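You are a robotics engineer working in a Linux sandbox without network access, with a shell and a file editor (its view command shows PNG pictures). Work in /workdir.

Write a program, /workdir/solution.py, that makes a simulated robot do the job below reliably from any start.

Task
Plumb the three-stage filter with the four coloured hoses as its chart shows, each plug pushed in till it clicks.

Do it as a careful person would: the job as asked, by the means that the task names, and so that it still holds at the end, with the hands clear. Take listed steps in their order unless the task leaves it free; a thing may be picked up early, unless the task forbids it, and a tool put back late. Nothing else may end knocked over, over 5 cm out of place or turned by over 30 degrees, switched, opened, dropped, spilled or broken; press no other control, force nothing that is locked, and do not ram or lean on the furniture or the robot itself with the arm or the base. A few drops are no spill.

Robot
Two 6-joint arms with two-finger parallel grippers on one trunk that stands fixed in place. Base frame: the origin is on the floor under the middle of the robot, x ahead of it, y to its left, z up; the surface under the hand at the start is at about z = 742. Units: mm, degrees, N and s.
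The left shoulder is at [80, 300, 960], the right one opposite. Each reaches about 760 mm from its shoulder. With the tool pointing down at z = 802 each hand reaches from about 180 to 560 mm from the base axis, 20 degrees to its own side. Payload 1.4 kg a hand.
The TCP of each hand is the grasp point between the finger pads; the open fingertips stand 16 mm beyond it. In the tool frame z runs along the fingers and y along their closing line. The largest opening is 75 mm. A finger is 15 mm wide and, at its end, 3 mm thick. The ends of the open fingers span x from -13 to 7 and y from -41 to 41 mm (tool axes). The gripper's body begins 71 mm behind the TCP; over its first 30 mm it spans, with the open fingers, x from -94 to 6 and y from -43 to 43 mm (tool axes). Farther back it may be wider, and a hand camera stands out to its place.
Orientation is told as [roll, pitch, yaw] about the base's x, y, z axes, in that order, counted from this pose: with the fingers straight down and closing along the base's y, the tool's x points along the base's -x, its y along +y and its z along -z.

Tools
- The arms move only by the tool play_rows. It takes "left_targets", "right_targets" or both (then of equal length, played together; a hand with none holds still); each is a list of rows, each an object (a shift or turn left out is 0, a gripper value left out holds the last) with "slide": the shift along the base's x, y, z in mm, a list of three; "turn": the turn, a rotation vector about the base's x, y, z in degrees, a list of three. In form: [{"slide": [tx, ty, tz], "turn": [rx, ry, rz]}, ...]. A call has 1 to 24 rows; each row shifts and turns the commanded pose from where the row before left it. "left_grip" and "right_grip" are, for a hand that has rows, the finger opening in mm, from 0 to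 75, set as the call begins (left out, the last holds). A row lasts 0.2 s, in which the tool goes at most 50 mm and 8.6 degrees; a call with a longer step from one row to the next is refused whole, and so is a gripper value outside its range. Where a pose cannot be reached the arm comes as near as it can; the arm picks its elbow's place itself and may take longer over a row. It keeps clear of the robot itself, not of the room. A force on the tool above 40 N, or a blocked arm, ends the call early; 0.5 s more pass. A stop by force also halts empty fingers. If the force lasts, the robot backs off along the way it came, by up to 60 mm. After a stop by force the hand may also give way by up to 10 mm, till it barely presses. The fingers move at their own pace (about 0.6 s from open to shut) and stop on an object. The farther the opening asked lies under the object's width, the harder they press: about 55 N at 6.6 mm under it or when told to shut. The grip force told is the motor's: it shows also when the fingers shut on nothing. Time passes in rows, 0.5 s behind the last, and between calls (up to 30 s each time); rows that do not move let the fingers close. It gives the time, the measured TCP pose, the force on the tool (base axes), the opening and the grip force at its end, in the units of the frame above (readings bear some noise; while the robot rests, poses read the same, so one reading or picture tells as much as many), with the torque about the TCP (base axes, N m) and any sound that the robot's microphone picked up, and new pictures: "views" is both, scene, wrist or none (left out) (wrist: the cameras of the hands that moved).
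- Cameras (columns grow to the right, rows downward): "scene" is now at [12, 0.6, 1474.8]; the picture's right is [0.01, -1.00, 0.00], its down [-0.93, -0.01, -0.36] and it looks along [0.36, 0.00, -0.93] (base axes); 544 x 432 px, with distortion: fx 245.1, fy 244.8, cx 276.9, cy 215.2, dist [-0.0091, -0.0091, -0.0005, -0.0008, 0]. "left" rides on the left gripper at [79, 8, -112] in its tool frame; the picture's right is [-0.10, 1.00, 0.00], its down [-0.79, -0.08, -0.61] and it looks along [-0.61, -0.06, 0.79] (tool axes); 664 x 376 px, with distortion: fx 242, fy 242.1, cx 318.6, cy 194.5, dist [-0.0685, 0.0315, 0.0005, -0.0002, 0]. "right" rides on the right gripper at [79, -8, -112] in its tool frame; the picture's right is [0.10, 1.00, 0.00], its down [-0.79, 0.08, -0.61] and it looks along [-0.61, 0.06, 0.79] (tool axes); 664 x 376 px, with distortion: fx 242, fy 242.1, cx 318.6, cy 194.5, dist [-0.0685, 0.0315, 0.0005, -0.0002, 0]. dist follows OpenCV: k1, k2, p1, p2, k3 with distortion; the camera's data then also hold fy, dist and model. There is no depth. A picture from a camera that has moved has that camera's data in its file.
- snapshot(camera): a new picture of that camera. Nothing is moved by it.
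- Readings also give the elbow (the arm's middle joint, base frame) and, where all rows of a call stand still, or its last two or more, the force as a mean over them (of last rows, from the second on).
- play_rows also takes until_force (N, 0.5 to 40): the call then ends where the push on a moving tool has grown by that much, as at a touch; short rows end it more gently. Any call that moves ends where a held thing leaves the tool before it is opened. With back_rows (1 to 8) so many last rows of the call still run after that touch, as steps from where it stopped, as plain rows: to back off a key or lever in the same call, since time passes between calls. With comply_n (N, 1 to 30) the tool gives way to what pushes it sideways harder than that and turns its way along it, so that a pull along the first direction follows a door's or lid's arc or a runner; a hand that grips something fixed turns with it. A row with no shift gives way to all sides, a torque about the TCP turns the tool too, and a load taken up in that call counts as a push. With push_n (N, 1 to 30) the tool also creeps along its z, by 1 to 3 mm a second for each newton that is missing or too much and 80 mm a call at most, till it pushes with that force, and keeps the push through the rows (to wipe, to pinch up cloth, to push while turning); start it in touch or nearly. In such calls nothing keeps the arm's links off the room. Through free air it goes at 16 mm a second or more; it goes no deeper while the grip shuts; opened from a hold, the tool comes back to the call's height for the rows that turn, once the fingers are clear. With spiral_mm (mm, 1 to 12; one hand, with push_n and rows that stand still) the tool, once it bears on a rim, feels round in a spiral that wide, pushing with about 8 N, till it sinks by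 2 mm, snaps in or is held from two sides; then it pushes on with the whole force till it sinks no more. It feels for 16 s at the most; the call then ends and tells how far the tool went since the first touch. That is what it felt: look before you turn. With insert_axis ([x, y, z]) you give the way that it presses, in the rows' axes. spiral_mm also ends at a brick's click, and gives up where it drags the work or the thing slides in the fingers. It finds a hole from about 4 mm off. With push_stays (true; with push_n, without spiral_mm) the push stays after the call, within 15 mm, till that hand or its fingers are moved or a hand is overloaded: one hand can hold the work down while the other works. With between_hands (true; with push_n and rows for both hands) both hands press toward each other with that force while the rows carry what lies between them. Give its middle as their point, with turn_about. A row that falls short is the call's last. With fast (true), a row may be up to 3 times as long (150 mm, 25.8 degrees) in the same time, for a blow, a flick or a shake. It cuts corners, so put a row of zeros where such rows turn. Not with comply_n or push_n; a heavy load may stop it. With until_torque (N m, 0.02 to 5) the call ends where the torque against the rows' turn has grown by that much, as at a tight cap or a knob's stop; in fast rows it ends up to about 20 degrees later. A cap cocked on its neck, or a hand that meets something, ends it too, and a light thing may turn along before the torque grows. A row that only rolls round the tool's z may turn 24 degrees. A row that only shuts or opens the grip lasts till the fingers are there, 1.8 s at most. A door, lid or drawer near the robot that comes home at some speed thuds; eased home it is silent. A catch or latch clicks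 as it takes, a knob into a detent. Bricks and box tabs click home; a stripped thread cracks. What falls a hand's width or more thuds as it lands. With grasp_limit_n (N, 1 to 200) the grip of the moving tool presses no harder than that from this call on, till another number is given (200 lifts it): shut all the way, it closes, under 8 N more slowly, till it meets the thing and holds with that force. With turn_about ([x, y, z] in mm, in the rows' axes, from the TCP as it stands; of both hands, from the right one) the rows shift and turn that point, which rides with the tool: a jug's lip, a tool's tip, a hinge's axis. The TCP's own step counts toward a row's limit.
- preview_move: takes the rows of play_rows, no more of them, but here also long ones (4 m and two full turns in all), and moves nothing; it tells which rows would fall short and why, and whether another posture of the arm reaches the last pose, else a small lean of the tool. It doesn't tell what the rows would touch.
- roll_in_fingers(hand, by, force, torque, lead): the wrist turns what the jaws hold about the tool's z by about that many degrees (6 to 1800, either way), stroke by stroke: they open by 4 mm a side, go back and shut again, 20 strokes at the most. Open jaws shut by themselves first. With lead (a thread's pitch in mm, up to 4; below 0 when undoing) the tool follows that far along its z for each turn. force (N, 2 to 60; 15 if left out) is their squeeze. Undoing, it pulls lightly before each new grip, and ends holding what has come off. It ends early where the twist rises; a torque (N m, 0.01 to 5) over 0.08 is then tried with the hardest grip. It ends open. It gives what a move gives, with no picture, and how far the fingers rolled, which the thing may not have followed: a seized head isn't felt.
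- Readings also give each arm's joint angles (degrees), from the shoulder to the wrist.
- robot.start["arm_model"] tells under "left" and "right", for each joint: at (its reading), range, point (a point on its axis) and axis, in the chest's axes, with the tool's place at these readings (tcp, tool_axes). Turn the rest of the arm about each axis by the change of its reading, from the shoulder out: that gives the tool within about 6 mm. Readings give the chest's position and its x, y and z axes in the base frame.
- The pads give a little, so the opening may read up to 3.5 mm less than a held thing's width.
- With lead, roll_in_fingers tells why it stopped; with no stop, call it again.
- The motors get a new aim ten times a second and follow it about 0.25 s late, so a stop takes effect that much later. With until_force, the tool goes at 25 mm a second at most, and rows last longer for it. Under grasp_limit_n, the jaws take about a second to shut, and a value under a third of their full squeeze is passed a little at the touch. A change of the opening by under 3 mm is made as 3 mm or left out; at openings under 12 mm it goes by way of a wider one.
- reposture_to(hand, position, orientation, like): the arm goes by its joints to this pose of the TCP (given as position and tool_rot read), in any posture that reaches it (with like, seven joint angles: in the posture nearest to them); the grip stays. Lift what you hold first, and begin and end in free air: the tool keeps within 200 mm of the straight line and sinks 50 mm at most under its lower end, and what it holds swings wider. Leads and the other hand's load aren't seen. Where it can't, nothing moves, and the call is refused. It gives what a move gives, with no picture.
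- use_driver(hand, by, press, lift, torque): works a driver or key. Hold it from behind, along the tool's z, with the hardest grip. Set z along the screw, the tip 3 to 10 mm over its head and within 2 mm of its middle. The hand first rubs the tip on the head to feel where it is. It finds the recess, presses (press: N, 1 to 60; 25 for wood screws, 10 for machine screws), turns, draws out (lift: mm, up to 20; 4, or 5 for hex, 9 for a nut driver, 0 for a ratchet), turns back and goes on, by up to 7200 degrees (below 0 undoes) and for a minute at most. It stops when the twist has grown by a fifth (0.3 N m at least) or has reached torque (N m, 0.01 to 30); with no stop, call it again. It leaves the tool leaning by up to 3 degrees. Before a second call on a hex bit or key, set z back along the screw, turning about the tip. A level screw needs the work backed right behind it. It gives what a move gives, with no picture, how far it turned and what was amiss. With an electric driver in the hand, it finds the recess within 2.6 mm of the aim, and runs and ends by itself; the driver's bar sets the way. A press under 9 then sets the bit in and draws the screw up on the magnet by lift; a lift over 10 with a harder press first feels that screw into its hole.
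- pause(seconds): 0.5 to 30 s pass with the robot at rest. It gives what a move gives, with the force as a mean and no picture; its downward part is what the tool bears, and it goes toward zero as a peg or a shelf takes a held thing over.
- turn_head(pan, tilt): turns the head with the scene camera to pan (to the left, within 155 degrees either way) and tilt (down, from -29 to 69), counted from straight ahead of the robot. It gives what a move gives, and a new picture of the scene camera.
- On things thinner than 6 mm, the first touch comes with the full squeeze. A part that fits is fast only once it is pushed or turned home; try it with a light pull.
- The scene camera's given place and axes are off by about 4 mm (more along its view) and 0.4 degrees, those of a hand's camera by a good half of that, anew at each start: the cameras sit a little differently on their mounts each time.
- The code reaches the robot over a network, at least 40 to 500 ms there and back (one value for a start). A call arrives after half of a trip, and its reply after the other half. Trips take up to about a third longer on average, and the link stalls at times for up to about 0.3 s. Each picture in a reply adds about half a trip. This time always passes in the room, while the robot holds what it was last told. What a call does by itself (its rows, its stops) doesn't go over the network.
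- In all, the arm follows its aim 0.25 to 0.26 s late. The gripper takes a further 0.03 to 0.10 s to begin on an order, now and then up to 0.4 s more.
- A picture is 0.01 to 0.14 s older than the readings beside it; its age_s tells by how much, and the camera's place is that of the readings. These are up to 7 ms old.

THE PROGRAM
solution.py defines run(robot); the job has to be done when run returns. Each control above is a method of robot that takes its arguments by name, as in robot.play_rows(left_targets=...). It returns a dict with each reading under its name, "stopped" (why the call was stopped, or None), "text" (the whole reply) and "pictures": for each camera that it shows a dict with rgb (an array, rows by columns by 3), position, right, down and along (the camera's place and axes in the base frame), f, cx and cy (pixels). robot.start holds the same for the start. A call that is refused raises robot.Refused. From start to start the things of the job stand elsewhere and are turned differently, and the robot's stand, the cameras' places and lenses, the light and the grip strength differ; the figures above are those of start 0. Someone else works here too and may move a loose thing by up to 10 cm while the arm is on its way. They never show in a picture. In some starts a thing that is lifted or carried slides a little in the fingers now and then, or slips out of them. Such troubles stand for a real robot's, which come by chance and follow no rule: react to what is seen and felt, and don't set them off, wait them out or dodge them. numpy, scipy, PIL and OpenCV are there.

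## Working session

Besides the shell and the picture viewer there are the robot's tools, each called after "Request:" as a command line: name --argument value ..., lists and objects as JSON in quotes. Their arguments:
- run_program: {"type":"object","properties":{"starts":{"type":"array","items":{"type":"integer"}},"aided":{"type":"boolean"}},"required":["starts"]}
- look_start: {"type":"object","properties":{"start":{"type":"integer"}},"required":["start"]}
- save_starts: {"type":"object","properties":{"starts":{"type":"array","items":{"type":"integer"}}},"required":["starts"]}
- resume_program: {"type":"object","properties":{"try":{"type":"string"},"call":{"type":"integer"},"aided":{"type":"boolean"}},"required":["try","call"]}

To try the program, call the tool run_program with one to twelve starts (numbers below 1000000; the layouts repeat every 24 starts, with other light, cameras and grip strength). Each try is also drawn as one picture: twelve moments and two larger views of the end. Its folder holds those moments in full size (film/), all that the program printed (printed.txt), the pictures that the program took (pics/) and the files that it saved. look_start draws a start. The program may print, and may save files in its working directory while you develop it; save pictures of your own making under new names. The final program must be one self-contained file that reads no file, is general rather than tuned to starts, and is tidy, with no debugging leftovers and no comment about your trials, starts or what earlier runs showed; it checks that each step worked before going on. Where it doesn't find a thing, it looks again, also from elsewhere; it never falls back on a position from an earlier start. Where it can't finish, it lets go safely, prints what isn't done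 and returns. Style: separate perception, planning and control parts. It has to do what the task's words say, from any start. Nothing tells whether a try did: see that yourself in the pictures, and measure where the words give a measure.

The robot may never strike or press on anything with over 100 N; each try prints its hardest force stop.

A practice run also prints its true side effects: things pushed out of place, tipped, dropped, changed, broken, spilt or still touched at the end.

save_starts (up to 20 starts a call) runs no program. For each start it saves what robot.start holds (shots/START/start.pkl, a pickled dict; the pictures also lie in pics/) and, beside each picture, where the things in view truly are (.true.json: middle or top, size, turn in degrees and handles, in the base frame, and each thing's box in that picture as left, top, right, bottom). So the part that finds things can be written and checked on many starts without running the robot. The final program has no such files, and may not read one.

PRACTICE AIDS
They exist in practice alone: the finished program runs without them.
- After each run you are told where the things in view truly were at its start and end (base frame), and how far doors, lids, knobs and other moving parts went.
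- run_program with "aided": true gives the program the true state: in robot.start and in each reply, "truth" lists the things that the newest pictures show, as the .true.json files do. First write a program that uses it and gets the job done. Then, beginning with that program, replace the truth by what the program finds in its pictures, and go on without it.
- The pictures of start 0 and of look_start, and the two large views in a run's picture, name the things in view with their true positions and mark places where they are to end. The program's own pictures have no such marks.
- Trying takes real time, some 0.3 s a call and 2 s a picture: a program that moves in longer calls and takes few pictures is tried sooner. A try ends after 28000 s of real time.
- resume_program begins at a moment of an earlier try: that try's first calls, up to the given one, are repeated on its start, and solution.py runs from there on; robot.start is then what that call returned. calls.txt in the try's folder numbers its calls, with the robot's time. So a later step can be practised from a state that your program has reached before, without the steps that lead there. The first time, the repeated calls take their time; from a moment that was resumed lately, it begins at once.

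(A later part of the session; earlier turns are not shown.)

```bash
cd /workdir; cat src/00_head.py src/10_geometry.py src/20_model.py src/55_plan.py
```

```text
"""Plumb the three-stage filter with the four coloured hoses as its chart shows."""

import heapq
import itertools
from collections import Counter, namedtuple

import cv2
import numpy as np
from scipy.optimize import least_squares
from scipy.spatial import cKDTree
from scipy.spatial.transform import Rotation

# ---------------------------------------------------------------- geometry

X, Y, Z = np.eye(3)
TOOL_DOWN = np.diag([-1.0, 1.0, -1.0])


def unit_vector(v):
    v = np.asarray(v, float)
    return v / max(np.linalg.norm(v), 1e-9)


def turn(rotvec):
    """Rotation matrix of a rotation vector in degrees."""
    return Rotation.from_rotvec(rotvec, degrees=True).as_matrix()


def turn_between(start, end):
    """Rotation vector (degrees) that takes one set of axes to another."""
    return Rotation.from_matrix(end @ start.T).as_rotvec(degrees=True)


def heading(yaw, rise=0.0):
    a, b = np.radians([yaw, rise])
    return np.array([np.cos(a) * np.cos(b), np.sin(a) * np.cos(b), np.sin(b)])


def angles_of(direction):
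    """Yaw and rise of a direction, in degrees."""
    return (np.degrees(np.arctan2(direction[1], direction[0])),
            np.degrees(np.arcsin(np.clip(direction[2], -1, 1))))


def hand_axes(yaw=0.0, lean=0.0, roll=0.0):
    """Tool axes with the fingers leaning ahead from the vertical, then rolled
    about the heading (positive: the wrist goes to the left), then yawed."""
    return turn(Z * yaw) @ turn(-X * roll) @ turn(-Y * lean) @ TOOL_DOWN


class Pose:
    """A place and a set of axes (the columns of R)."""

    def __init__(self, p, R):
        self.p, self.R = np.asarray(p, float), np.asarray(R, float)

    def __matmul__(self, other):
        return Pose(self.out(other.p), self.R @ other.R)

    def inverse(self):
        return Pose(-self.R.T @ self.p, self.R.T)

    def out(self, points):
        return np.asarray(points, float) @ self.R.T + self.p

    def into(self, points):
        return (np.asarray(points, float) - self.p) @ self.R

    def moved(self, shift=(0, 0, 0), rotvec=(0, 0, 0)):
        return Pose(self.p + shift, turn(rotvec) @ self.R)

    def toward(self, other, part):
        return self.moved(part * (other.p - self.p), part * turn_between(self.R, other.R))

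# ---------------------------------------------------------------- what the things look like
# The filter's frame: origin on the front faces, in the middle of the row of
# ports; x into the filter, y to the left, z up.

PORT_Y = (190, 127, 83, 22, -22, -83, -127, -190)
PORT_HEIGHT = 127.5
TABLE_Z = -PORT_HEIGHT
HEAD_TOP, LID_LABEL_X = 30, 19
FILTER_REACH, HOSE_FIELD = 620, 480
STAGES = (('SEDIMENT', 'blue', 105), ('CARBON', 'green', 0), ('SOFTENER', 'purple', -105))
CANISTER_X, CANISTER_R = 36.0, 29.6
HOSE_COLOURS = ('red', 'yellow', 'green', 'blue')
HUES = dict(red=1, yellow=46, green=131, blue=217, purple=286)

# A plug's outline as (place along its axis from its middle, radius).
BODY = ((-22.5, 4.8), (-17.0, 8.0), (8.7, 8.0), (9.5, 7.2))
STEM = ((9.5, 4.0), (20.0, 4.0), (22.5, 2.6))
REAR, SHOULDER, TIP = BODY[0][0], BODY[-1][0], STEM[-1][0]
BODY_R, HOSE_R = 8.0, 3.0
GRASP_AT = -12

# The gripper in tool axes: its housing, and a finger from its inner face outward.
HOUSING = np.array([(x, y, z) for x in (-94, 8) for y in (-43, 43) for z in (-90, -64)]
                   + [(x, y, -130) for x in (-80, -8) for y in (-25, 25)], float)
FINGER = np.array([(6, 0, 16), (6, 3, 16), (-13, 0, 16), (-13, 3, 16), (8, 21, -47), (6, 24, -64),
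                   (6, 0, -64), (-84, 0, -64), (-84, 22, -64)], float)


def gripper_parts(gap):
    """Corner points of the gripper's convex parts, in tool axes."""
    left = FINGER + Y * gap / 2
    return [HOUSING, left, left * (1, -1, 1)]


LETTER_WIDTH = dict(I=28, N=72, O=78, U=72, T=61, M=83, A=72, S=67, W=94, H=72, E=67, R=72, D=72,
                    C=72, B=72, F=61)
MARK_STEP = 0.3


def lettering(word, width, height, stroke):
    """A word in bold capitals as ink (0 to 1), drawn to fill width by height mm."""
    cells = []
    for letter in word:
        sheet = np.zeros((260, 260), np.uint8)
        cv2.putText(sheet, letter, (40, 200), cv2.FONT_HERSHEY_SIMPLEX, 6, 255, int(150 * stroke))
        if letter == '1':
            cv2.line(sheet, (70, 200), (142, 200), 255, int(130 * stroke))
        rows, columns = np.nonzero(sheet)
        ink = sheet[rows.min():rows.max() + 1, columns.min():columns.max() + 1]
        cell = LETTER_WIDTH.get(letter, 56)
        bearing = 1 if letter in 'AWT' else 4 if letter in 'OSC' else 7
        ink = cv2.resize(ink, (cell - 2 * bearing, 70), interpolation=cv2.INTER_AREA)
        cells.append(np.pad(ink, ((0, 0), (bearing, bearing))))
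    line = np.hstack(cells)
    columns = np.nonzero(line.any(axis=0))[0]
    size = (round(width / MARK_STEP), round(height / MARK_STEP))
    return cv2.resize(line[:, columns[0]:columns[-1] + 1], size, interpolation=cv2.INTER_AREA) / 255.0


def ring(inner, outer):
    side = np.arange(-outer, outer + MARK_STEP / 2, MARK_STEP)
    radius = np.hypot(*np.meshgrid(side - side.mean(), side - side.mean()))
    return ((radius >= inner) & (radius <= outer)).astype(float)


class Mark:
    """A printed mark on the filter: sample points in its frame and their brightness."""

    def __init__(self, name, ink, margin, y, z, on_canister=False, coarse=True):
        ink = np.pad(ink, round(margin / MARK_STEP))
        across, up = np.meshgrid(*[MARK_STEP * ((n - 1) / 2 - np.arange(n)) for n in ink.shape[::-1]])
        across, up = across.ravel(), up.ravel()
        depth = np.zeros_like(across)
        if on_canister:
            depth = CANISTER_X - CANISTER_R * np.cos(across / CANISTER_R)
            across = CANISTER_R * np.sin(across / CANISTER_R)
        self.name, self.coarse, self.on_canister = name, coarse, on_canister
        self.centre = np.array([depth.min(), y, z])
        self.points = np.c_[depth, y + across, z + up]
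        self.ink = ink.ravel()


def filter_marks():
    marks = [Mark('mains', lettering('MAINS', 39, 8.6, 0.2), 2, PORT_Y[0], 20.2),
             Mark('washer', lettering('WASHER', 39, 6.4, 0.2), 2, PORT_Y[7] + 0.7, 20.1)]
    for port, y in enumerate(PORT_Y):
        if port in (0, 7):
            marks.append(Mark(port, -ring(0, 4.2), 5, y, 0))
        else:
            marks.append(Mark(port, ring(4.4, 5.6), 3, y, 0, coarse=False))
            word, width, shift = ('IN', 14, 0) if port % 2 else ('OUT', 29, 0.2)
            marks.append(Mark(f'{word}{port}', lettering(word, width, 10.2, 0.2), 3.5, y + shift, 19.9))
    for number, (word, _, y) in enumerate(STAGES, 1):
        height = 7.5 if len(word) < 7 else 6
        marks.append(Mark(f'digit{number}', lettering(str(number), 12.5, 17, 0.2), 2.4, y + 0.2, -64.9, True))
        marks.append(Mark(word, lettering(word, 46, height, 0.2), 3, y + 0.2, -82.7, True))
    return marks


def rings(profile):
    around = np.linspace(0, 2 * np.pi, 28, endpoint=False)
    return np.array([(s, r * np.cos(a), r * np.sin(a)) for s, r in profile for a in around])


BODY_POINTS, STEM_POINTS = rings(BODY), rings(STEM)
HOSE_START_POINTS = rings(((REAR - 25, HOSE_R + 2.5), (REAR, HOSE_R + 1)))


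class Plug:
    """A plug's middle and the direction of its stem."""

    def __init__(self, centre, direction, score=0.0):
        self.centre, self.direction, self.score = np.asarray(centre, float), unit_vector(direction), score

    def at(self, along):
        return self.centre + along * self.direction

    def frame(self):
        side = unit_vector(np.cross(Z if abs(self.direction[2]) < 0.98 else X, self.direction))
        return Pose(self.centre, np.c_[self.direction, side, np.cross(self.direction, side)])

    def carried(self, pose):
        """The same plug in the frame that this pose leads out to."""
        return Plug(pose.out(self.centre), pose.R @ self.direction, self.score)

    def lowest(self):
        rise = self.direction[2]
        return self.centre[2] + min(s * rise - r * np.sqrt(1 - rise ** 2) for s, r in BODY + STEM)


# ---------------------------------------------------------------- planning: the order of the work
# A plumbed hose stands out from the filter as a loop. The hand can't work under a loop or carry
# a hose across one, so hoses that are in the way are shifted first.

SIDES = dict(left=1, right=-1)
PARKING_Y = 330

# spot is where the hose is laid, or None to plumb it; its second plug then trails on the free side.
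Step = namedtuple('Step', 'colour side spot free')


def zone_of(ports):
    return float(np.mean([PORT_Y[port] for port in ports]))


def crowding(y, others, width):
    return sum(max(0.0, 1 - abs(y - other) / width) for other in others)


def possible_steps(chart, places, middle, parking):
    """Each step that could come next, with its cost. places holds the y of each loose hose
    and middle the filter's y in the base frame."""
    loops = [zone_of(ports) for colour, ports in chart.items() if colour not in places]
    spots = [zone_of(chart[colour]) for colour in places] + parking
    for (colour, y), (side, sign) in itertools.product(places.items(), SIDES.items()):
        others = [place for other, place in places.items() if other != colour]

        def stretch(place, limit):
            across = -sign * (place + middle)
            return max(0.0, across - limit) / 12 + max(0.0, across + 200) / 4000

        def fetching(goal):
            crossed = sum(min(y, goal) < loop < max(y, goal) for loop in loops)
            return 5 * crossed + 12 * crowding(y, loops, 90) + stretch(y, 110)

        zone = zone_of(chart[colour])
        for free in (1, -1):
            landing = zone + 85 * free
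            trouble = 6 * crowding(landing, loops, 80) + crowding(landing, others, 70)
            yield fetching(zone) + stretch(zone, 70) + trouble, Step(colour, side, None, free)
        for spot in spots:
            if abs(spot - y) > 20:
                trouble = 12 * crowding(spot, others + loops, 90)
                yield 1 + fetching(spot) + stretch(spot, 70) + trouble, Step(colour, side, spot, None)


def plan_steps(chart, places, middle, parking, tried):
    """The cheapest run of steps that plumbs all loose hoses. Steps that were tried before cost more."""
    order = itertools.count()
    queue, done = [(0.0, next(order), places, [])], set()
    while True:
        cost, _, places, steps = heapq.heappop(queue)
        if not places:
            trace('plan', cost, [tuple(s) for s in steps])
            return steps
        state = tuple(sorted(places.items()))
        if state in done:
            continue
        done.add(state)
        for more, step in possible_steps(chart, places, middle, parking):
            after = {colour: y for colour, y in {**places, step.colour: step.spot}.items() if y is not None}
            heapq.heappush(queue, (cost + more + 0.4 * tried[step], next(order), after, steps + [step]))


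# ---------------------------------------------------------------- planning: how a plug is held

PINCH = np.array([-1.0, 0.0, 9.0])      # tool axes: where a plug's axis should pass between the pads
BEST_LEAN, FLAT_LEAN = 35, 55           # of the fingers, from square to the plug
OVER_LOOPS, CARRY_Z, CARRY_X = 55, 115, -72
ROBOT_FRONT, ROBOT_TOP = 196, 880       # base frame: the hand's camera keeps ahead of the one or over the other
CAMERA_AT = np.array([79.0, 0.0, -112.0])
CAMERA_BOX = np.array([(x, y, z) for x in (63, 95) for y in (-24, 24) for z in (-128, -96)] + [(0, 0, -120)], float)


class Grasp(namedtuple('Grasp', 'lean roll left right')):
    """The hand's lean and roll against a plug, and how far to its left and right the open fingers stand."""

    @property
    def opening(self):
        return self.left + self.right

    def pose(self, plug):
        """The hand's pose, raised as far as the table asks, and by how much it was raised."""
        frame = plug.frame()
        axes = frame.R @ hand_axes(0, self.lean, self.roll)
        pose = Pose(plug.at(GRASP_AT) - axes @ (PINCH + Y * (self.right - self.left) / 2), axes)
        up = np.cross(plug.direction, axes[:, 1])
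        lowest = pose.out(np.vstack(gripper_parts(self.opening)))[:, 2].min()
        raised = max(0.0, TABLE_Z + 1.5 - lowest) / up[2]
        return pose.moved(raised * up), raised


def hand_for(held, tip, direction=X):
    """The upright hand's pose that brings a held plug's tip to a place, pointing this way."""
    lean = np.degrees(np.arctan2(held.direction[2], -held.direction[0]))
    axes = Plug(tip, direction).frame().R @ hand_axes(0, lean)
    axes = turn(np.degrees(np.cross(axes @ held.direction, direction))) @ axes
    return Pose(tip - axes @ held.at(TIP), axes)


def hose_line(one, other):
    """Points along a springy hose between two plugs, with the plugs themselves."""
    t = np.linspace(0, 1, 36)[:, None]
    a, b, c, d = one.at(REAR), one.at(REAR - 200), other.at(REAR - 200), other.at(REAR)
    line = (1 - t) ** 3 * a + 3 * t * (1 - t) ** 2 * b + 3 * t ** 2 * (1 - t) * c + t ** 3 * d
    return np.vstack([one.at(0), one.at(-11), line - 25 * np.sin(np.pi * t) ** 2 * Z, other.at(-11), other.at(0)])


def hand_points(opening):
    """Points that fill the gripper and its camera, in tool axes."""
    parts = gripper_parts(opening) + [CAMERA_BOX]
    return np.array([a + t * (b - a) for part in parts for a, b in itertools.combinations(part, 2)
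                     for t in (0, 0.25, 0.5, 0.75, 1)])


def grasp_cost(plug, grasp, points, hoses, frame):
    """How awkward a grasp is; infinite where the hand would meet the filter, the table or the robot."""
    pose, raised = grasp.pose(plug)
    hand = pose.out(points)
    camera = frame.out(pose.out(CAMERA_AT))
    at_filter = (hand[:, 0] > -7) & (np.abs(hand[:, 1]) < 240) & (hand[:, 2] < HEAD_TOP + 10)
    if at_filter.any() or raised > 7.5 or (camera[0] < ROBOT_FRONT and camera[2] < ROBOT_TOP):
        return np.inf
    cost = ((grasp.lean - BEST_LEAN) / 9) ** 2 + (grasp.roll / 16) ** 2 + max(0.0, raised - 4.5) ** 2 / 4
    cost += sum(max(0.0, 14 - width) for width in (grasp.left, grasp.right)) / 3
    hoses = hoses[np.linalg.norm(hoses - plug.at(REAR - 10), axis=1) > 45]
    if len(hoses):
        tree = cKDTree(hand)
        nearest = min(tree.query(hoses - Z * lift)[0].min() for lift in (0, 30, 60, 90))
        cost += (max(0.0, 20 - nearest) / 8) ** 2
    return cost


def grasps_for(plug, room, hoses, frame):
    """The ways to take a plug, with their costs. room is the free distance on its left and right."""
    left, right = (float(np.clip((BODY_R + free - 5) / 2, 10, 19)) for free in room)
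    points = hand_points(left + right)
    found = []
    for lean, roll in itertools.product((10, 20, 28, 35, 42, 50), (0, 10, -10, 20, -20, 30, -30)):
        grasp = Grasp(lean, roll, min(left, 19 - 0.3 * roll), min(right, 19 + 0.3 * roll))
        found.append((grasp_cost(plug, grasp, points, hoses, frame), grasp))
    return sorted(way for way in found if np.isfinite(way[0]))


def leftmost_first(plugs):
    """A hose's plugs in the order in which they lie as seen along their heading."""
    left = np.cross(Z, sum(plug.direction for plug in plugs))
    return sorted(plugs, key=lambda plug: -plug.centre @ left)
```

```bash
cd /workdir; cat src/60_arm.py src/70_hand.py
```

```text
# ---------------------------------------------------------------- control: one arm

JOINT_STIFFNESS = np.array([80, 80, 80, 10, 10, 10.0])      # N m per radian
JOINT_PRELOAD = np.array([0.9, 0.9, 0.9, 1.6, 1.6, 1.6])    # degrees; more than friction can hold back
BRISK, CAREFUL, SLOW = 35, 14, 5                            # mm a row
MOST_ROWS, JOINT_MARGIN = 24, 4


class Chain:
    """An arm's kinematics in the base frame."""

    def __init__(self, model, chest):
        self.moving = [k for k, (low, high) in enumerate(model['range']) if high > low]
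        self.rest = np.array(model['at'])[self.moving]
        self.range = np.array(model['range'])[self.moving]
        self.points = chest.out(np.array(model['point'])[self.moving])
        self.axes = np.array([chest.R @ unit_vector(model['axis'][k]) for k in self.moving])
        self.tool = chest @ Pose(model['tcp'], Rotation.from_matrix(np.array(model['tool_axes']).T).as_matrix())

    def forward(self, joints):
        """The tool's pose and the Jacobian (mm and radians per radian)."""
        link, points, axes = Pose(np.zeros(3), np.eye(3)), [], []
        for point, axis, swing in zip(self.points, self.axes, turn(self.axes * (joints - self.rest)[:, None])):
            points.append(link.out(point))
            axes.append(link.R @ axis)
            link = link @ Pose(point - swing @ point, swing)
        tool = link @ self.tool
        return tool, np.vstack([np.cross(axes, tool.p - points).T, np.transpose(axes)])

    def pose(self, joints):
        return self.forward(joints)[0]

    def solve(self, pose, joints):
        """Joint angles for a pose, found from the given ones; None where it is out of reach."""
        joints = np.array(joints, float)
        for _ in range(30):
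            tool, jacobian = self.forward(joints)
            off = np.r_[pose.p - tool.p, np.radians(turn_between(tool.R, pose.R))]
            if np.abs(off[:3]).max() < 0.01 and np.abs(off[3:]).max() < 1e-4:
                return joints
            joints += np.clip(np.degrees(np.linalg.lstsq(jacobian, off, rcond=None)[0]), -15, 15)
        return None

    def margin(self, joints):
        return -1.0 if joints is None else min((joints - self.range[:, 0]).min(), (self.range[:, 1] - joints).min())

    def lead(self, joints, force):
        """How far the soft joints must be told to go on for the tool to push with this force."""
        return np.degrees(self.forward(joints)[1][:3].T @ force / 1000 / JOINT_STIFFNESS)


class Arm:
    """Moves one hand in the filter's frame. The motors' readings are off, so every picture
    in which the filter is recognised renews a correction from read to true pose."""

    def __init__(self, robot, side):
        self.robot, self.side, start = robot, side, robot.start
        chest = Pose(start['chest position'], np.array(start['chest axes']).T)
        self.chain = Chain(start['arm_model'][side], chest)
        self.frame = Pose(np.zeros(3), np.eye(3))
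        self.shift, self.twist = np.zeros(3), np.zeros(3)
        self.heard = ''
        self.note(start)
        self.camera = self.read.inverse() @ View(start['pictures'][side]).pose

    def note(self, reply):
        reading = lambda name: reply[f'{self.side}_{name}']
        axes = Rotation.from_euler('xyz', reading('tool_rot'), degrees=True).as_matrix() @ TOOL_DOWN
        self.read = Pose(reading('position'), axes)
        self.joints = np.array(reading('joint angles'))[self.chain.moving]
        self.gap = reading('finger_gap')
        self.stopped = reply.get('stopped')
        self.heard += str(reply.get('heard') or '')

    @property
    def pose(self):
        return (self.frame.inverse() @ self.read).moved(self.shift, self.twist)

    def as_read(self, pose):
        return self.frame @ pose.moved(-self.shift, -self.twist)

    def joints_for(self, pose):
        return self.chain.solve(self.as_read(pose), self.joints)

    def picture(self):
        reply = self.robot.snapshot(camera=self.side)
        self.heard += str(reply.get('heard') or '')
        view = View(reply['pictures'][self.side], self.pose @ self.camera)
        view.hide(gripper_parts(self.gap), self.camera, 1)
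        return view

    def correct(self, view):
        true, read = view.pose @ self.camera.inverse(), self.frame.inverse() @ self.read
        self.shift, self.twist = true.p - read.p, turn_between(read.R, true.R)

    def centre_camera(self, aside):
        """Take in that the middle between the fingers is seen so far along the tool's y."""
        self.shift = self.shift + aside * self.pose.R[:, 1]
        self.camera = self.camera.moved(-aside * Y)

    def play(self, path, pace, grip=None, **options):
        """Shift the command by the steps of a path of base-frame poses. Tells whether it ran to its end."""
        rows = []
        for start, end in zip(path, path[1:]):
            slide, swing = end.p - start.p, turn_between(start.R, end.R)
            count = int(max(np.linalg.norm(slide) / pace, np.linalg.norm(swing) / min(pace / 3, 8)) + 1)
            rows += [dict(slide=(slide / count).tolist(), turn=(swing / count).tolist())] * count
        if grip is not None:
            options[f'{self.side}_grip'] = float(grip)
        for first in range(0, len(rows), MOST_ROWS):
            self.note(self.robot.play_rows(**{f'{self.side}_targets': rows[first:first + MOST_ROWS]}, **options))
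            if self.stopped:
                return False
        return True

    def move(self, *poses, pace=BRISK, grip=None):
        return self.play([self.read] + [self.as_read(pose) for pose in poses], pace, grip)

    def grip(self, opening, **options):
        return self.play([self.read, self.read], SLOW, opening, **options)

    def run_up(self, pose, way, back):
        """For each joint, the turn with which it comes to a pose along this way."""
        end, start = self.joints_for(pose), self.joints_for(pose.moved(-back * way))
        if end is None or start is None:
            return np.zeros(6)
        return np.where(end > start, 1, -1) * np.maximum(np.abs(end - start), JOINT_PRELOAD)

    def come_to(self, pose, run_up, pace=SLOW):
        """Move so that each joint ends its way turning as in run_up. Friction then holds the hand
        back alike each time, and a second call takes out what the first one left."""
        joints = self.joints_for(pose)
        if joints is None:
            return False
        end = self.as_read(pose)
        start = self.chain.pose(joints - run_up)
        return self.play([self.read, start, start, end], pace)

    def reaches(self, pose):
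        return self.chain.margin(self.chain.solve(self.as_read(pose), self.chain.rest)) > JOINT_MARGIN


class Push:
    """A straight push toward the filter. Each soft joint is told to lead by what its share
    of the load bends it, so the hand neither tilts nor bears sideways."""

    def __init__(self, arm):
        self.arm, self.way, self.joints = arm, arm.frame.R @ X, arm.joints
        self.start = self.aim = arm.chain.pose(arm.joints)
        self.force = 0.0

    @property
    def advance(self):
        return (self.arm.chain.pose(self.arm.joints).p - self.start.p) @ self.way

    def ramp(self, start, end):
        return list(np.linspace(start, end, int(abs(end - start) / 4.5) + 2)[1:])

    def play(self, forces, advance, pace):
        chain = self.arm.chain
        joints = chain.solve(self.start.moved(advance * self.way), self.joints)
        path = [self.aim] + [chain.pose(joints + chain.lead(joints, force * self.way)) for force in forces]
        self.aim, self.force = path[-1], forces[-1]
        if not self.arm.play(path, pace):
            self.aim, self.force = chain.pose(self.arm.joints), 0.0

    def to(self, force, advance, pace=2 * SLOW):
        """Push with this force, the hand being so far ahead of where it began."""
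        self.play(self.ramp(self.force, force), advance, pace)

    def thrust(self, force):
        """Push hard for two seconds. The push is let off within the call, or the arm counts as blocked."""
        self.play(self.ramp(self.force, force) + [force] * 10 + self.ramp(force, 8), self.advance, 45)

    def ease(self, back):
        self.to(0, self.advance - back, CAREFUL)


# ---------------------------------------------------------------- control: what a hand does

HOVER = 30
HOLD_GAP = (12.0, 17.5)
ENTERED, STAYS_IN, HOME = 2.4, 6.0, 12.0    # how deep a plug is in its port, mm
THRUSTS = (17, 22, 26, 28.5, 31)            # N
VIEWPOINTS = ((0, 0, 0, 18), (45, 0, 0, 12), (10, 80, -18, 18), (10, -80, 18, 18))   # back, aside, yaw, lean
SEARCH = ((0, 0), (0, 1.8), (0, -1.8), (1.8, 0), (-1.8, 0))                          # round a port, y and z


class Setback(Exception):
    """A step went wrong in a way that a new look and another try may mend."""


class Hand:
    """An arm with its camera and the plug that it holds (in tool axes)."""

    def __init__(self, robot, side, locator, plugged):
        self.arm, self.sign = Arm(robot, side), SIDES[side]
        self.locator, self.plugged = locator, plugged
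        self.colour = self.held = None
        self.resting = False

    def look(self):
        view = self.arm.picture()
        if self.locator.locate(view, self.plugged):
            self.arm.correct(view)
        trace('look', view.located, len(view.marks), self.arm.shift, self.arm.twist)
        return view

    def go(self, *poses, **options):
        self.resting = False
        if not self.arm.move(*poses, **options):
            raise Setback('the hand met something')

    def overhead(self):
        """The pose straight over the hand from which it can travel."""
        pose = self.arm.pose
        return pose.moved(Z * max(0.0, OVER_LOOPS - pose.p[2]))

    def own_side(self, y):
        """The nearest y at which the hand works with ease."""
        middle = self.arm.frame.p[1]
        return self.sign * max(self.sign * (y + middle), -85) - middle

    def rest(self):
        """Go out of the other hand's way and out of the head's view."""
        if not self.resting:
            rest = Pose((260, 520 * self.sign, 980), hand_axes(40 * self.sign, 25))
            self.resting = self.arm.move(self.overhead(), self.arm.frame.inverse() @ rest)

    def survey(self, colour, place, count):
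        """Look down on a place, from elsewhere too, till so many plugs of a colour are seen."""
        best = None, []
        for back, aside, yaw, lean in VIEWPOINTS:
            x = max(min(place[0] - 30, -150) - back, 225 - self.arm.frame.p[0])
            pose = Pose((x, self.own_side(place[1] + aside), OVER_LOOPS), hand_axes(yaw, lean))
            self.go(self.overhead(), pose, grip=75)
            view = self.look()
            plugs = find_plugs(view, colour)[:count] if view.located else []
            trace('survey', *[p.carried(self.arm.frame) for p in plugs])
            if len(plugs) > len(best[1]):
                best = view, plugs
            if len(plugs) == count:
                break
        return best

    def find_again(self, colour, plug, survey):
        """The plug as it is seen from just over it."""
        view = self.look()
        found = find_plugs(view, colour) + [fit_plug([view], colour, plug, on_table, (9, 6, 3, 2, 2))]
        trace('hover', *[p.carried(self.arm.frame) for p in found])
        found = [p for p in found if p.score > 0.45 and np.linalg.norm(p.centre - plug.centre) < 14
                 and p.direction @ plug.direction > 0.88]
        if not found:
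            raise Setback('the plug is no longer where it was seen')
        if view.located:
            both = refine_plug([survey, view], colour, found[0])
            trace('both', both.carried(self.arm.frame))
            if both.score > 0.65:
                return both
        return found[0]

    def pick(self, colour, plug, grasp, survey):
        arm = self.arm
        pose, raised = grasp.pose(plug)
        self.go(self.overhead(), pose.moved(Z * (OVER_LOOPS - pose.p[2])), grip=grasp.opening)
        self.go(pose.moved(Z * (HOVER + 25)), pace=2 * CAREFUL)
        run_up = arm.run_up(pose, -Z, 20)
        for _ in range(3):
            arm.come_to(pose.moved(Z * HOVER), run_up, CAREFUL)
            plug = self.find_again(colour, plug, survey)
            pose, raised = grasp.pose(plug)
            trace('off', arm.pose.p - pose.p, raised)
            if np.linalg.norm(arm.pose.p - pose.p - Z * HOVER) < 6:
                break
        low = pose.moved(-Z * min(raised, 2.5))
        arm.come_to(low, run_up)
        short = arm.pose.p[2] - low.p[2]
        trace('down', arm.pose.p - pose.p, short)
        if arm.stopped or short > 9:
            raise Setback('a finger came down on something')
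        arm.move(arm.pose.moved(Z * (max(short, 0) + 2.5)), pace=SLOW)
        seen = plug.carried(arm.pose.inverse())
        arm.grip(0)
        self.colour, self.held = colour, Plug(seen.centre * (1, 0, 1), seen.direction * (1, 0, 1))
        self.check_hold()
        self.go(arm.pose.moved(Z * 45), pace=CAREFUL)
        self.see_held()

    def check_hold(self):
        if not HOLD_GAP[0] < self.arm.gap < HOLD_GAP[1]:
            raise Setback(f'the fingers hold no plug (opening {self.arm.gap:.0f} mm)')

    def see_held(self):
        """Renew how the plug sits in the fingers; gives the place of its tip."""
        self.check_hold()
        view = self.look()
        held = find_held(view, self.colour, self.arm.pose, self.held)
        if held.score < 0.35:
            raise Setback('the plug is not seen in the fingers')
        aside = float(np.clip(held.at(GRASP_AT)[1], -3, 3))
        self.arm.centre_camera(aside)
        self.held = Plug(held.centre - aside * Y, held.direction, held.score)
        trace('held', self.held.at(TIP), self.held.direction * 100, aside, self.held.carried(self.arm.frame @ self.arm.pose), 'tip', self.tip())
        return self.tip()

    def tip(self):
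        return self.arm.pose.out(self.held.at(TIP))

    def carry(self, y, z):
        """Lift the plug to a height, turn it toward the filter and take it sideways."""
        start = self.own_side(self.tip()[1])
        self.go(*[hand_for(self.held, np.array([CARRY_X, place, z])) for place in (start, y)], pace=1.5 * CAREFUL)
        self.check_hold()

    def set_down(self, y):
        pose = hand_for(self.held, np.array([CARRY_X, y, TABLE_Z + BODY_R + 4]))
        self.go(pose.moved(Z * 60), pace=CAREFUL)
        self.look()
        self.go(pose, pace=CAREFUL)
        self.let_go()

    def let_go(self):
        self.arm.grip(max(32, self.arm.gap))
        self.held = None
        self.arm.move(self.arm.pose.moved((-6, 0, 40)), pace=CAREFUL)

    def line_up(self, tip, run_up, within):
        """Bring the held plug's tip to a place, the plug square to the filter."""
        arm = self.arm
        for _ in range(3):
            axes = hand_for(self.held, tip).R
            for _ in range(4):
                arm.come_to(Pose(tip - axes @ self.held.at(TIP), axes), run_up)
                if arm.stopped or np.linalg.norm((self.tip() - tip)[1:]) < within:
                    break
            off = self.see_held() - tip
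            if np.linalg.norm(off[1:]) < 1.3 * within and abs(off[0]) < 4:
                break

    def touch_face(self, spot, run_up):
        """Touch the filter's face with the tip, which tells how far the plug stands out of the fingers."""
        self.line_up(spot - 6 * X, run_up, 2.0)
        push = Push(self.arm)
        push.to(3.5, 10, 3)
        tip = self.see_held()
        sight = self.held.at(TIP) - self.arm.camera.p
        slide = -sight * np.clip(tip[0], -10, 10) / (self.arm.pose.R @ sight)[0]
        self.held = Plug(self.held.centre + slide, self.held.direction)
        trace('touch', tip, slide)
        push.ease(10)

    def insert(self, port):
        """Put the held plug into a port, push it home and let go. Tells whether it clicked."""
        mouth = np.array([0.0, PORT_Y[port], 0.0])
        self.go(hand_for(self.held, mouth + (-30, 0, 8)), pace=CAREFUL)
        self.see_held()
        run_up = self.arm.run_up(hand_for(self.held, mouth), X, 12)
        self.touch_face(mouth + 11 * Z, run_up)
        for aside, up in SEARCH:
            self.line_up(mouth + (-4, aside, up), run_up, 0.9)
            self.arm.heard = ''
            push = Push(self.arm)
            push.to(2, 7, 2)
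            push.to(10, 10)
            if self.see_held()[0] > ENTERED or self.clicked():
                self.press(push)
                depth = self.see_held()[0]
                if depth > STAYS_IN or self.clicked():
                    push.ease(3)
                    self.let_go()
                    return self.clicked()
            push.ease(12)
        raise Setback('the plug did not go into its port')

    def clicked(self):
        return 'snap' in self.arm.heard or 'click' in self.arm.heard

    def press(self, push):
        """Push harder and harder till the plug clicks."""
        for force in THRUSTS:
            if not self.clicked():
                push.thrust(force)
                trace('press', force, push.advance, self.arm.heard)

    def press_home(self, port):
        """Take a plug that sits in its port anew, with flatter fingers, and push it home.
        Tells whether it clicked; None if there was no plug."""
        arm = self.arm
        pose, _ = Grasp(FLAT_LEAN, 0, 15, 15).pose(plug_in_port(port, 10))
        self.go(self.overhead(), pose.moved((-8, 0, OVER_LOOPS)), grip=30)
        run_up = arm.run_up(pose, -Z, 20)
        arm.come_to(pose.moved(Z * 35), run_up, CAREFUL)
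        self.look()
        arm.come_to(pose, run_up)
        arm.grip(0)
        arm.heard = ''
        holds = HOLD_GAP[0] < arm.gap < HOLD_GAP[1]
        if holds:
            push = Push(arm)
            self.press(push)
            push.ease(3)
        self.let_go()
        return self.clicked() if holds else None

    def recover(self):
        """After a setback: lay down what is held, and open the fingers."""
        if self.held is not None and self.arm.gap > 3 and self.arm.pose.p[2] > TABLE_Z + 35:
            y = self.tip()[1]
            self.arm.move(hand_for(self.held, np.array([CARRY_X, y, self.tip()[2]])), pace=CAREFUL)
            try:
                self.set_down(y)
            except Setback:
                self.let_go()
        elif self.arm.gap < 20:
            self.let_go()
        self.held = None
```

```bash
cd /workdir; cat src/80_job.py
```

```text
# ---------------------------------------------------------------- the job

TABLE_HEIGHT = 742
HEAD_TURNS = ((0, 60), (14, 64), (-14, 64), (0, 68))
MOST_STEPS, MOST_PRESSES = 40, 3


class Job:
    def __init__(self, robot):
        self.robot = robot
        self.plugged = {}               # port: whether its plug has clicked
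        locator = Locator()
        self.hands = {side: Hand(robot, side, locator, self.plugged) for side in SIDES}
        self.frame = self.chart = None
        self.parking = []
        self.tried, self.setbacks, self.pressed = Counter(), Counter(), Counter()
        self.random = np.random.default_rng(0)

    def overviews(self):
        """Pictures from the head with the arms out of the way: first as it stands, then turned."""
        for hand in self.hands.values():
            hand.rest()
        yield View(self.robot.snapshot(camera='scene')['pictures']['scene'])
        for pan, tilt in HEAD_TURNS:
            yield View(self.robot.turn_head(pan=pan, tilt=tilt)['pictures']['scene'])

    def study(self):
        """Find the filter, read its chart and see where a hose can be laid aside."""
        for hand in self.hands.values():
            hand.arm.frame = Pose((0, 0, TABLE_HEIGHT + PORT_HEIGHT), np.eye(3))
        for view in self.overviews():
            self.frame = self.frame or find_filter(view, TABLE_HEIGHT)
            self.chart = self.chart or read_chart(view)
            if self.frame and self.chart:
                view.pose = self.frame.inverse() @ view.pose
                self.parking = [min((PARKING_Y, -PARKING_Y), key=lambda y: clutter(view, y))]
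                for hand in self.hands.values():
                    hand.arm.frame = self.frame
                trace('study', self.frame.p, self.chart, self.parking)
                return True
        return False

    def take(self, side):
        """This hand, with the other one out of its way."""
        for other, hand in self.hands.items():
            if other != side:
                hand.rest()
        return self.hands[side]

    def working_side(self, y):
        return 'left' if y + self.frame.p[1] > 0 else 'right'

    def places_of(self, colours):
        """Where (x, y) the loose plugs of these colours lie."""
        places = {}
        for view in self.overviews():
            view.pose = self.frame.inverse() @ view.pose
            seen = {colour: plug_places(view, colour) for colour in colours}
            places.update({colour: np.mean(found, axis=0) for colour, found in seen.items() if found})
            if len(places) == len(colours):
                break
        for colour, y in itertools.product(colours, (200, 0, -200)):
            if colour not in places:
                _, plugs = self.take(self.working_side(y)).survey(colour, (-120, y), 1)
                if plugs:
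                    places[colour] = plugs[0].centre[:2]
        if len(places) < len(colours):
            raise Setback('a hose is not to be seen')
        trace('places', {c: np.round(p).tolist() for c, p in places.items()})
        return places

    def hoses_in_air(self, colour, plug):
        """Points along the hoses that hang from the filter; this plug is the loose end of its hose."""
        lines = [np.zeros((0, 3))]
        for other, ports in self.chart.items():
            ends = [plug_in_port(port) for port in ports if port in self.plugged]
            if ends and other == colour:
                ends.append(plug)
            if len(ends) == 2:
                lines.append(hose_line(*ends))
        return np.vstack(lines)

    def choose_grasp(self, first, colour, view, plugs, goals):
        """The best hand, plug and grasp with which the tip can then be taken to the goals."""
        options = []
        for plug in plugs:
            room = room_beside(view, plug, HOSE_COLOURS)
            trace('room', room)
            for cost, grasp in grasps_for(plug, room, self.hoses_in_air(colour, plug), self.frame):
                cost += self.random.random() * min(self.setbacks[colour], 4)
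                options += [(cost + 1.5 * (side != first), side, plug, grasp) for side in SIDES]
        for cost, side, plug, grasp in sorted(options, key=lambda option: option[0]):
            pose, _ = grasp.pose(plug)
            held = plug.carried(pose.inverse())
            poses = [pose, pose.moved(Z * (OVER_LOOPS - pose.p[2]))] + [hand_for(held, goal) for goal in goals]
            if all(self.hands[side].arm.reaches(p) for p in poses):
                trace('grasp', cost, side, plug, grasp)
                return side, plug, grasp
        return None

    def fetch(self, side, colour, view, plugs, goals):
        """Pick one of these plugs up. Gives the hand and the plug, or None where no grasp will do."""
        choice = self.choose_grasp(side, colour, view, plugs, goals)
        if choice is None:
            return None
        chosen, plug, grasp = choice
        hand = self.take(chosen)
        if chosen != side:
            hand.survey(colour, plug.centre, 1)
        hand.pick(colour, plug, grasp, view)
        return hand, plug

    def survey(self, side, colour, place, count):
        view, plugs = self.take(side).survey(colour, place, count)
        if not plugs:
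            raise Setback(f'no {colour} plug is seen')
        return view, leftmost_first(plugs)

    def shift(self, side, colour, view, plugs, spot):
        """Lay a hose down at a spot, its plugs toward the filter."""
        fetched = self.fetch(side, colour, view, plugs, [np.array([CARRY_X, spot, CARRY_Z])])
        if fetched is None:
            raise Setback(f'the {colour} hose lies where it cannot be grasped')
        hand, plug = fetched
        y = spot + (0 if len(plugs) == 1 else 38 if plug is plugs[0] else -38)
        hand.carry(y, CARRY_Z)
        hand.set_down(y)

    def begin_hose(self, step, place):
        """Shift a hose, or put its first plug in so that the second trails on the free side."""
        view, plugs = self.survey(step.side, step.colour, place, 2)
        if step.spot is not None:
            return self.shift(step.side, step.colour, view, plugs, step.spot)
        port = min(self.chart[step.colour], key=lambda p: step.free * PORT_Y[p])
        over = PORT_Y[port] + 30 * step.free
        goals = [np.array([CARRY_X, over, CARRY_Z]), np.array([0, PORT_Y[port], 0])]
        fetched = self.fetch(step.side, step.colour, view, [plugs[-1 if step.free > 0 else 0]], goals)
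        if fetched is None:
            return self.shift(step.side, step.colour, view, plugs, place[1])
        hand, _ = fetched
        hand.carry(over, CARRY_Z)
        hand.go(hand_for(hand.held, np.array([CARRY_X, over, 8])), pace=CAREFUL)
        self.plugged[port] = hand.insert(port)
        trace('INSERTED', port, self.plugged[port])

    def finish_hose(self, colour):
        """Put in the second plug of a hose."""
        port, first = sorted(self.chart[colour], key=lambda p: p in self.plugged)
        free = np.sign(PORT_Y[port] - PORT_Y[first])
        place = (-110, PORT_Y[first] + 100 * free)
        if self.setbacks[colour]:
            place = self.places_of([colour])[colour]
        side = next((side for side, hand in self.hands.items() if not hand.resting), self.working_side(place[1]))
        view, plugs = self.survey(side, colour, place, 1)
        fetched = self.fetch(side, colour, view, plugs, [np.array([0, PORT_Y[port], 0])])
        if fetched is None:
            raise Setback(f'the second {colour} plug lies where it cannot be grasped')
        hand, _ = fetched
        hand.carry(PORT_Y[port] + 15 * free, 8)
        self.plugged[port] = hand.insert(port)
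        trace('INSERTED', port, self.plugged[port])

    def press_again(self, port):
        self.pressed[port] += 1
        self.plugged[port] = self.take(self.working_side(PORT_Y[port])).press_home(port)
        trace('PRESSED', port, self.plugged[port])
        if self.plugged[port] is None:
            del self.plugged[port]

    def inspect(self):
        """Measure how deep each plug sits, and strike off what turns out not to be done."""
        depths = {port: [] for port in self.plugged}
        for y in (105, -105):
            hand = self.take(self.working_side(y))
            hand.go(hand.overhead(), Pose((-70, y, OVER_LOOPS + 15), hand_axes(0, 25)), grip=75)
            view = hand.look()
            for colour, ports in self.chart.items():
                for port in ports:
                    depth = depth_in_port(view, colour, port) if abs(PORT_Y[port] - y) < 200 else None
                    depths[port] += [] if depth is None else [depth]
        trace('depths', {port: np.round(d, 1).tolist() for port, d in depths.items()})
        for port, seen in depths.items():
            if seen and max(seen) == 0:
                del self.plugged[port]
            elif seen and max(seen) < HOME:
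                self.plugged[port] = False

    def filled(self, colour):
        return sum(port in self.plugged for port in self.chart[colour])

    def unclicked(self):
        return [port for port, clicked in self.plugged.items() if not clicked and self.pressed[port] < MOST_PRESSES]

    def work(self):
        for _ in range(MOST_STEPS):
            colour = next((c for c in self.chart if self.filled(c) == 1), None)
            loose = [c for c in self.chart if self.filled(c) == 0]
            try:
                if self.unclicked():
                    self.press_again(self.unclicked()[0])
                elif colour:
                    Spy.colour = colour
                    self.finish_hose(colour)
                elif loose:
                    places = self.places_of(loose)
                    step = plan_steps(self.chart, {c: float(p[1]) for c, p in places.items()},
                                      self.frame.p[1], self.parking, self.tried)[0]
                    colour = step.colour
                    Spy.colour = colour
                    self.tried[step] += 1
                    self.begin_hose(step, places[colour])
                else:
                    self.inspect()
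                    if len(self.plugged) == len(PORT_Y) and not self.unclicked():
                        return
                self.setbacks[colour] = 0
            except Setback as setback:
                print(f'Trying again: {setback}.')
                self.setbacks[colour] += 1
                for hand in self.hands.values():
                    hand.recover()

    def report(self):
        for colour, ports in self.chart.items():
            for port in ports:
                if not self.plugged.get(port):
                    state = 'has not clicked' if port in self.plugged else 'is not in'
                    print(f'Not done: the {colour} plug for port {port + 1} from the left {state}.')


def run(robot):
    job = Job(robot)
    if not job.study():
        print('Not done: the filter or its chart was not found.')
        return
    job.work()
    for hand in job.hands.values():
        hand.rest()
    job.report()
```

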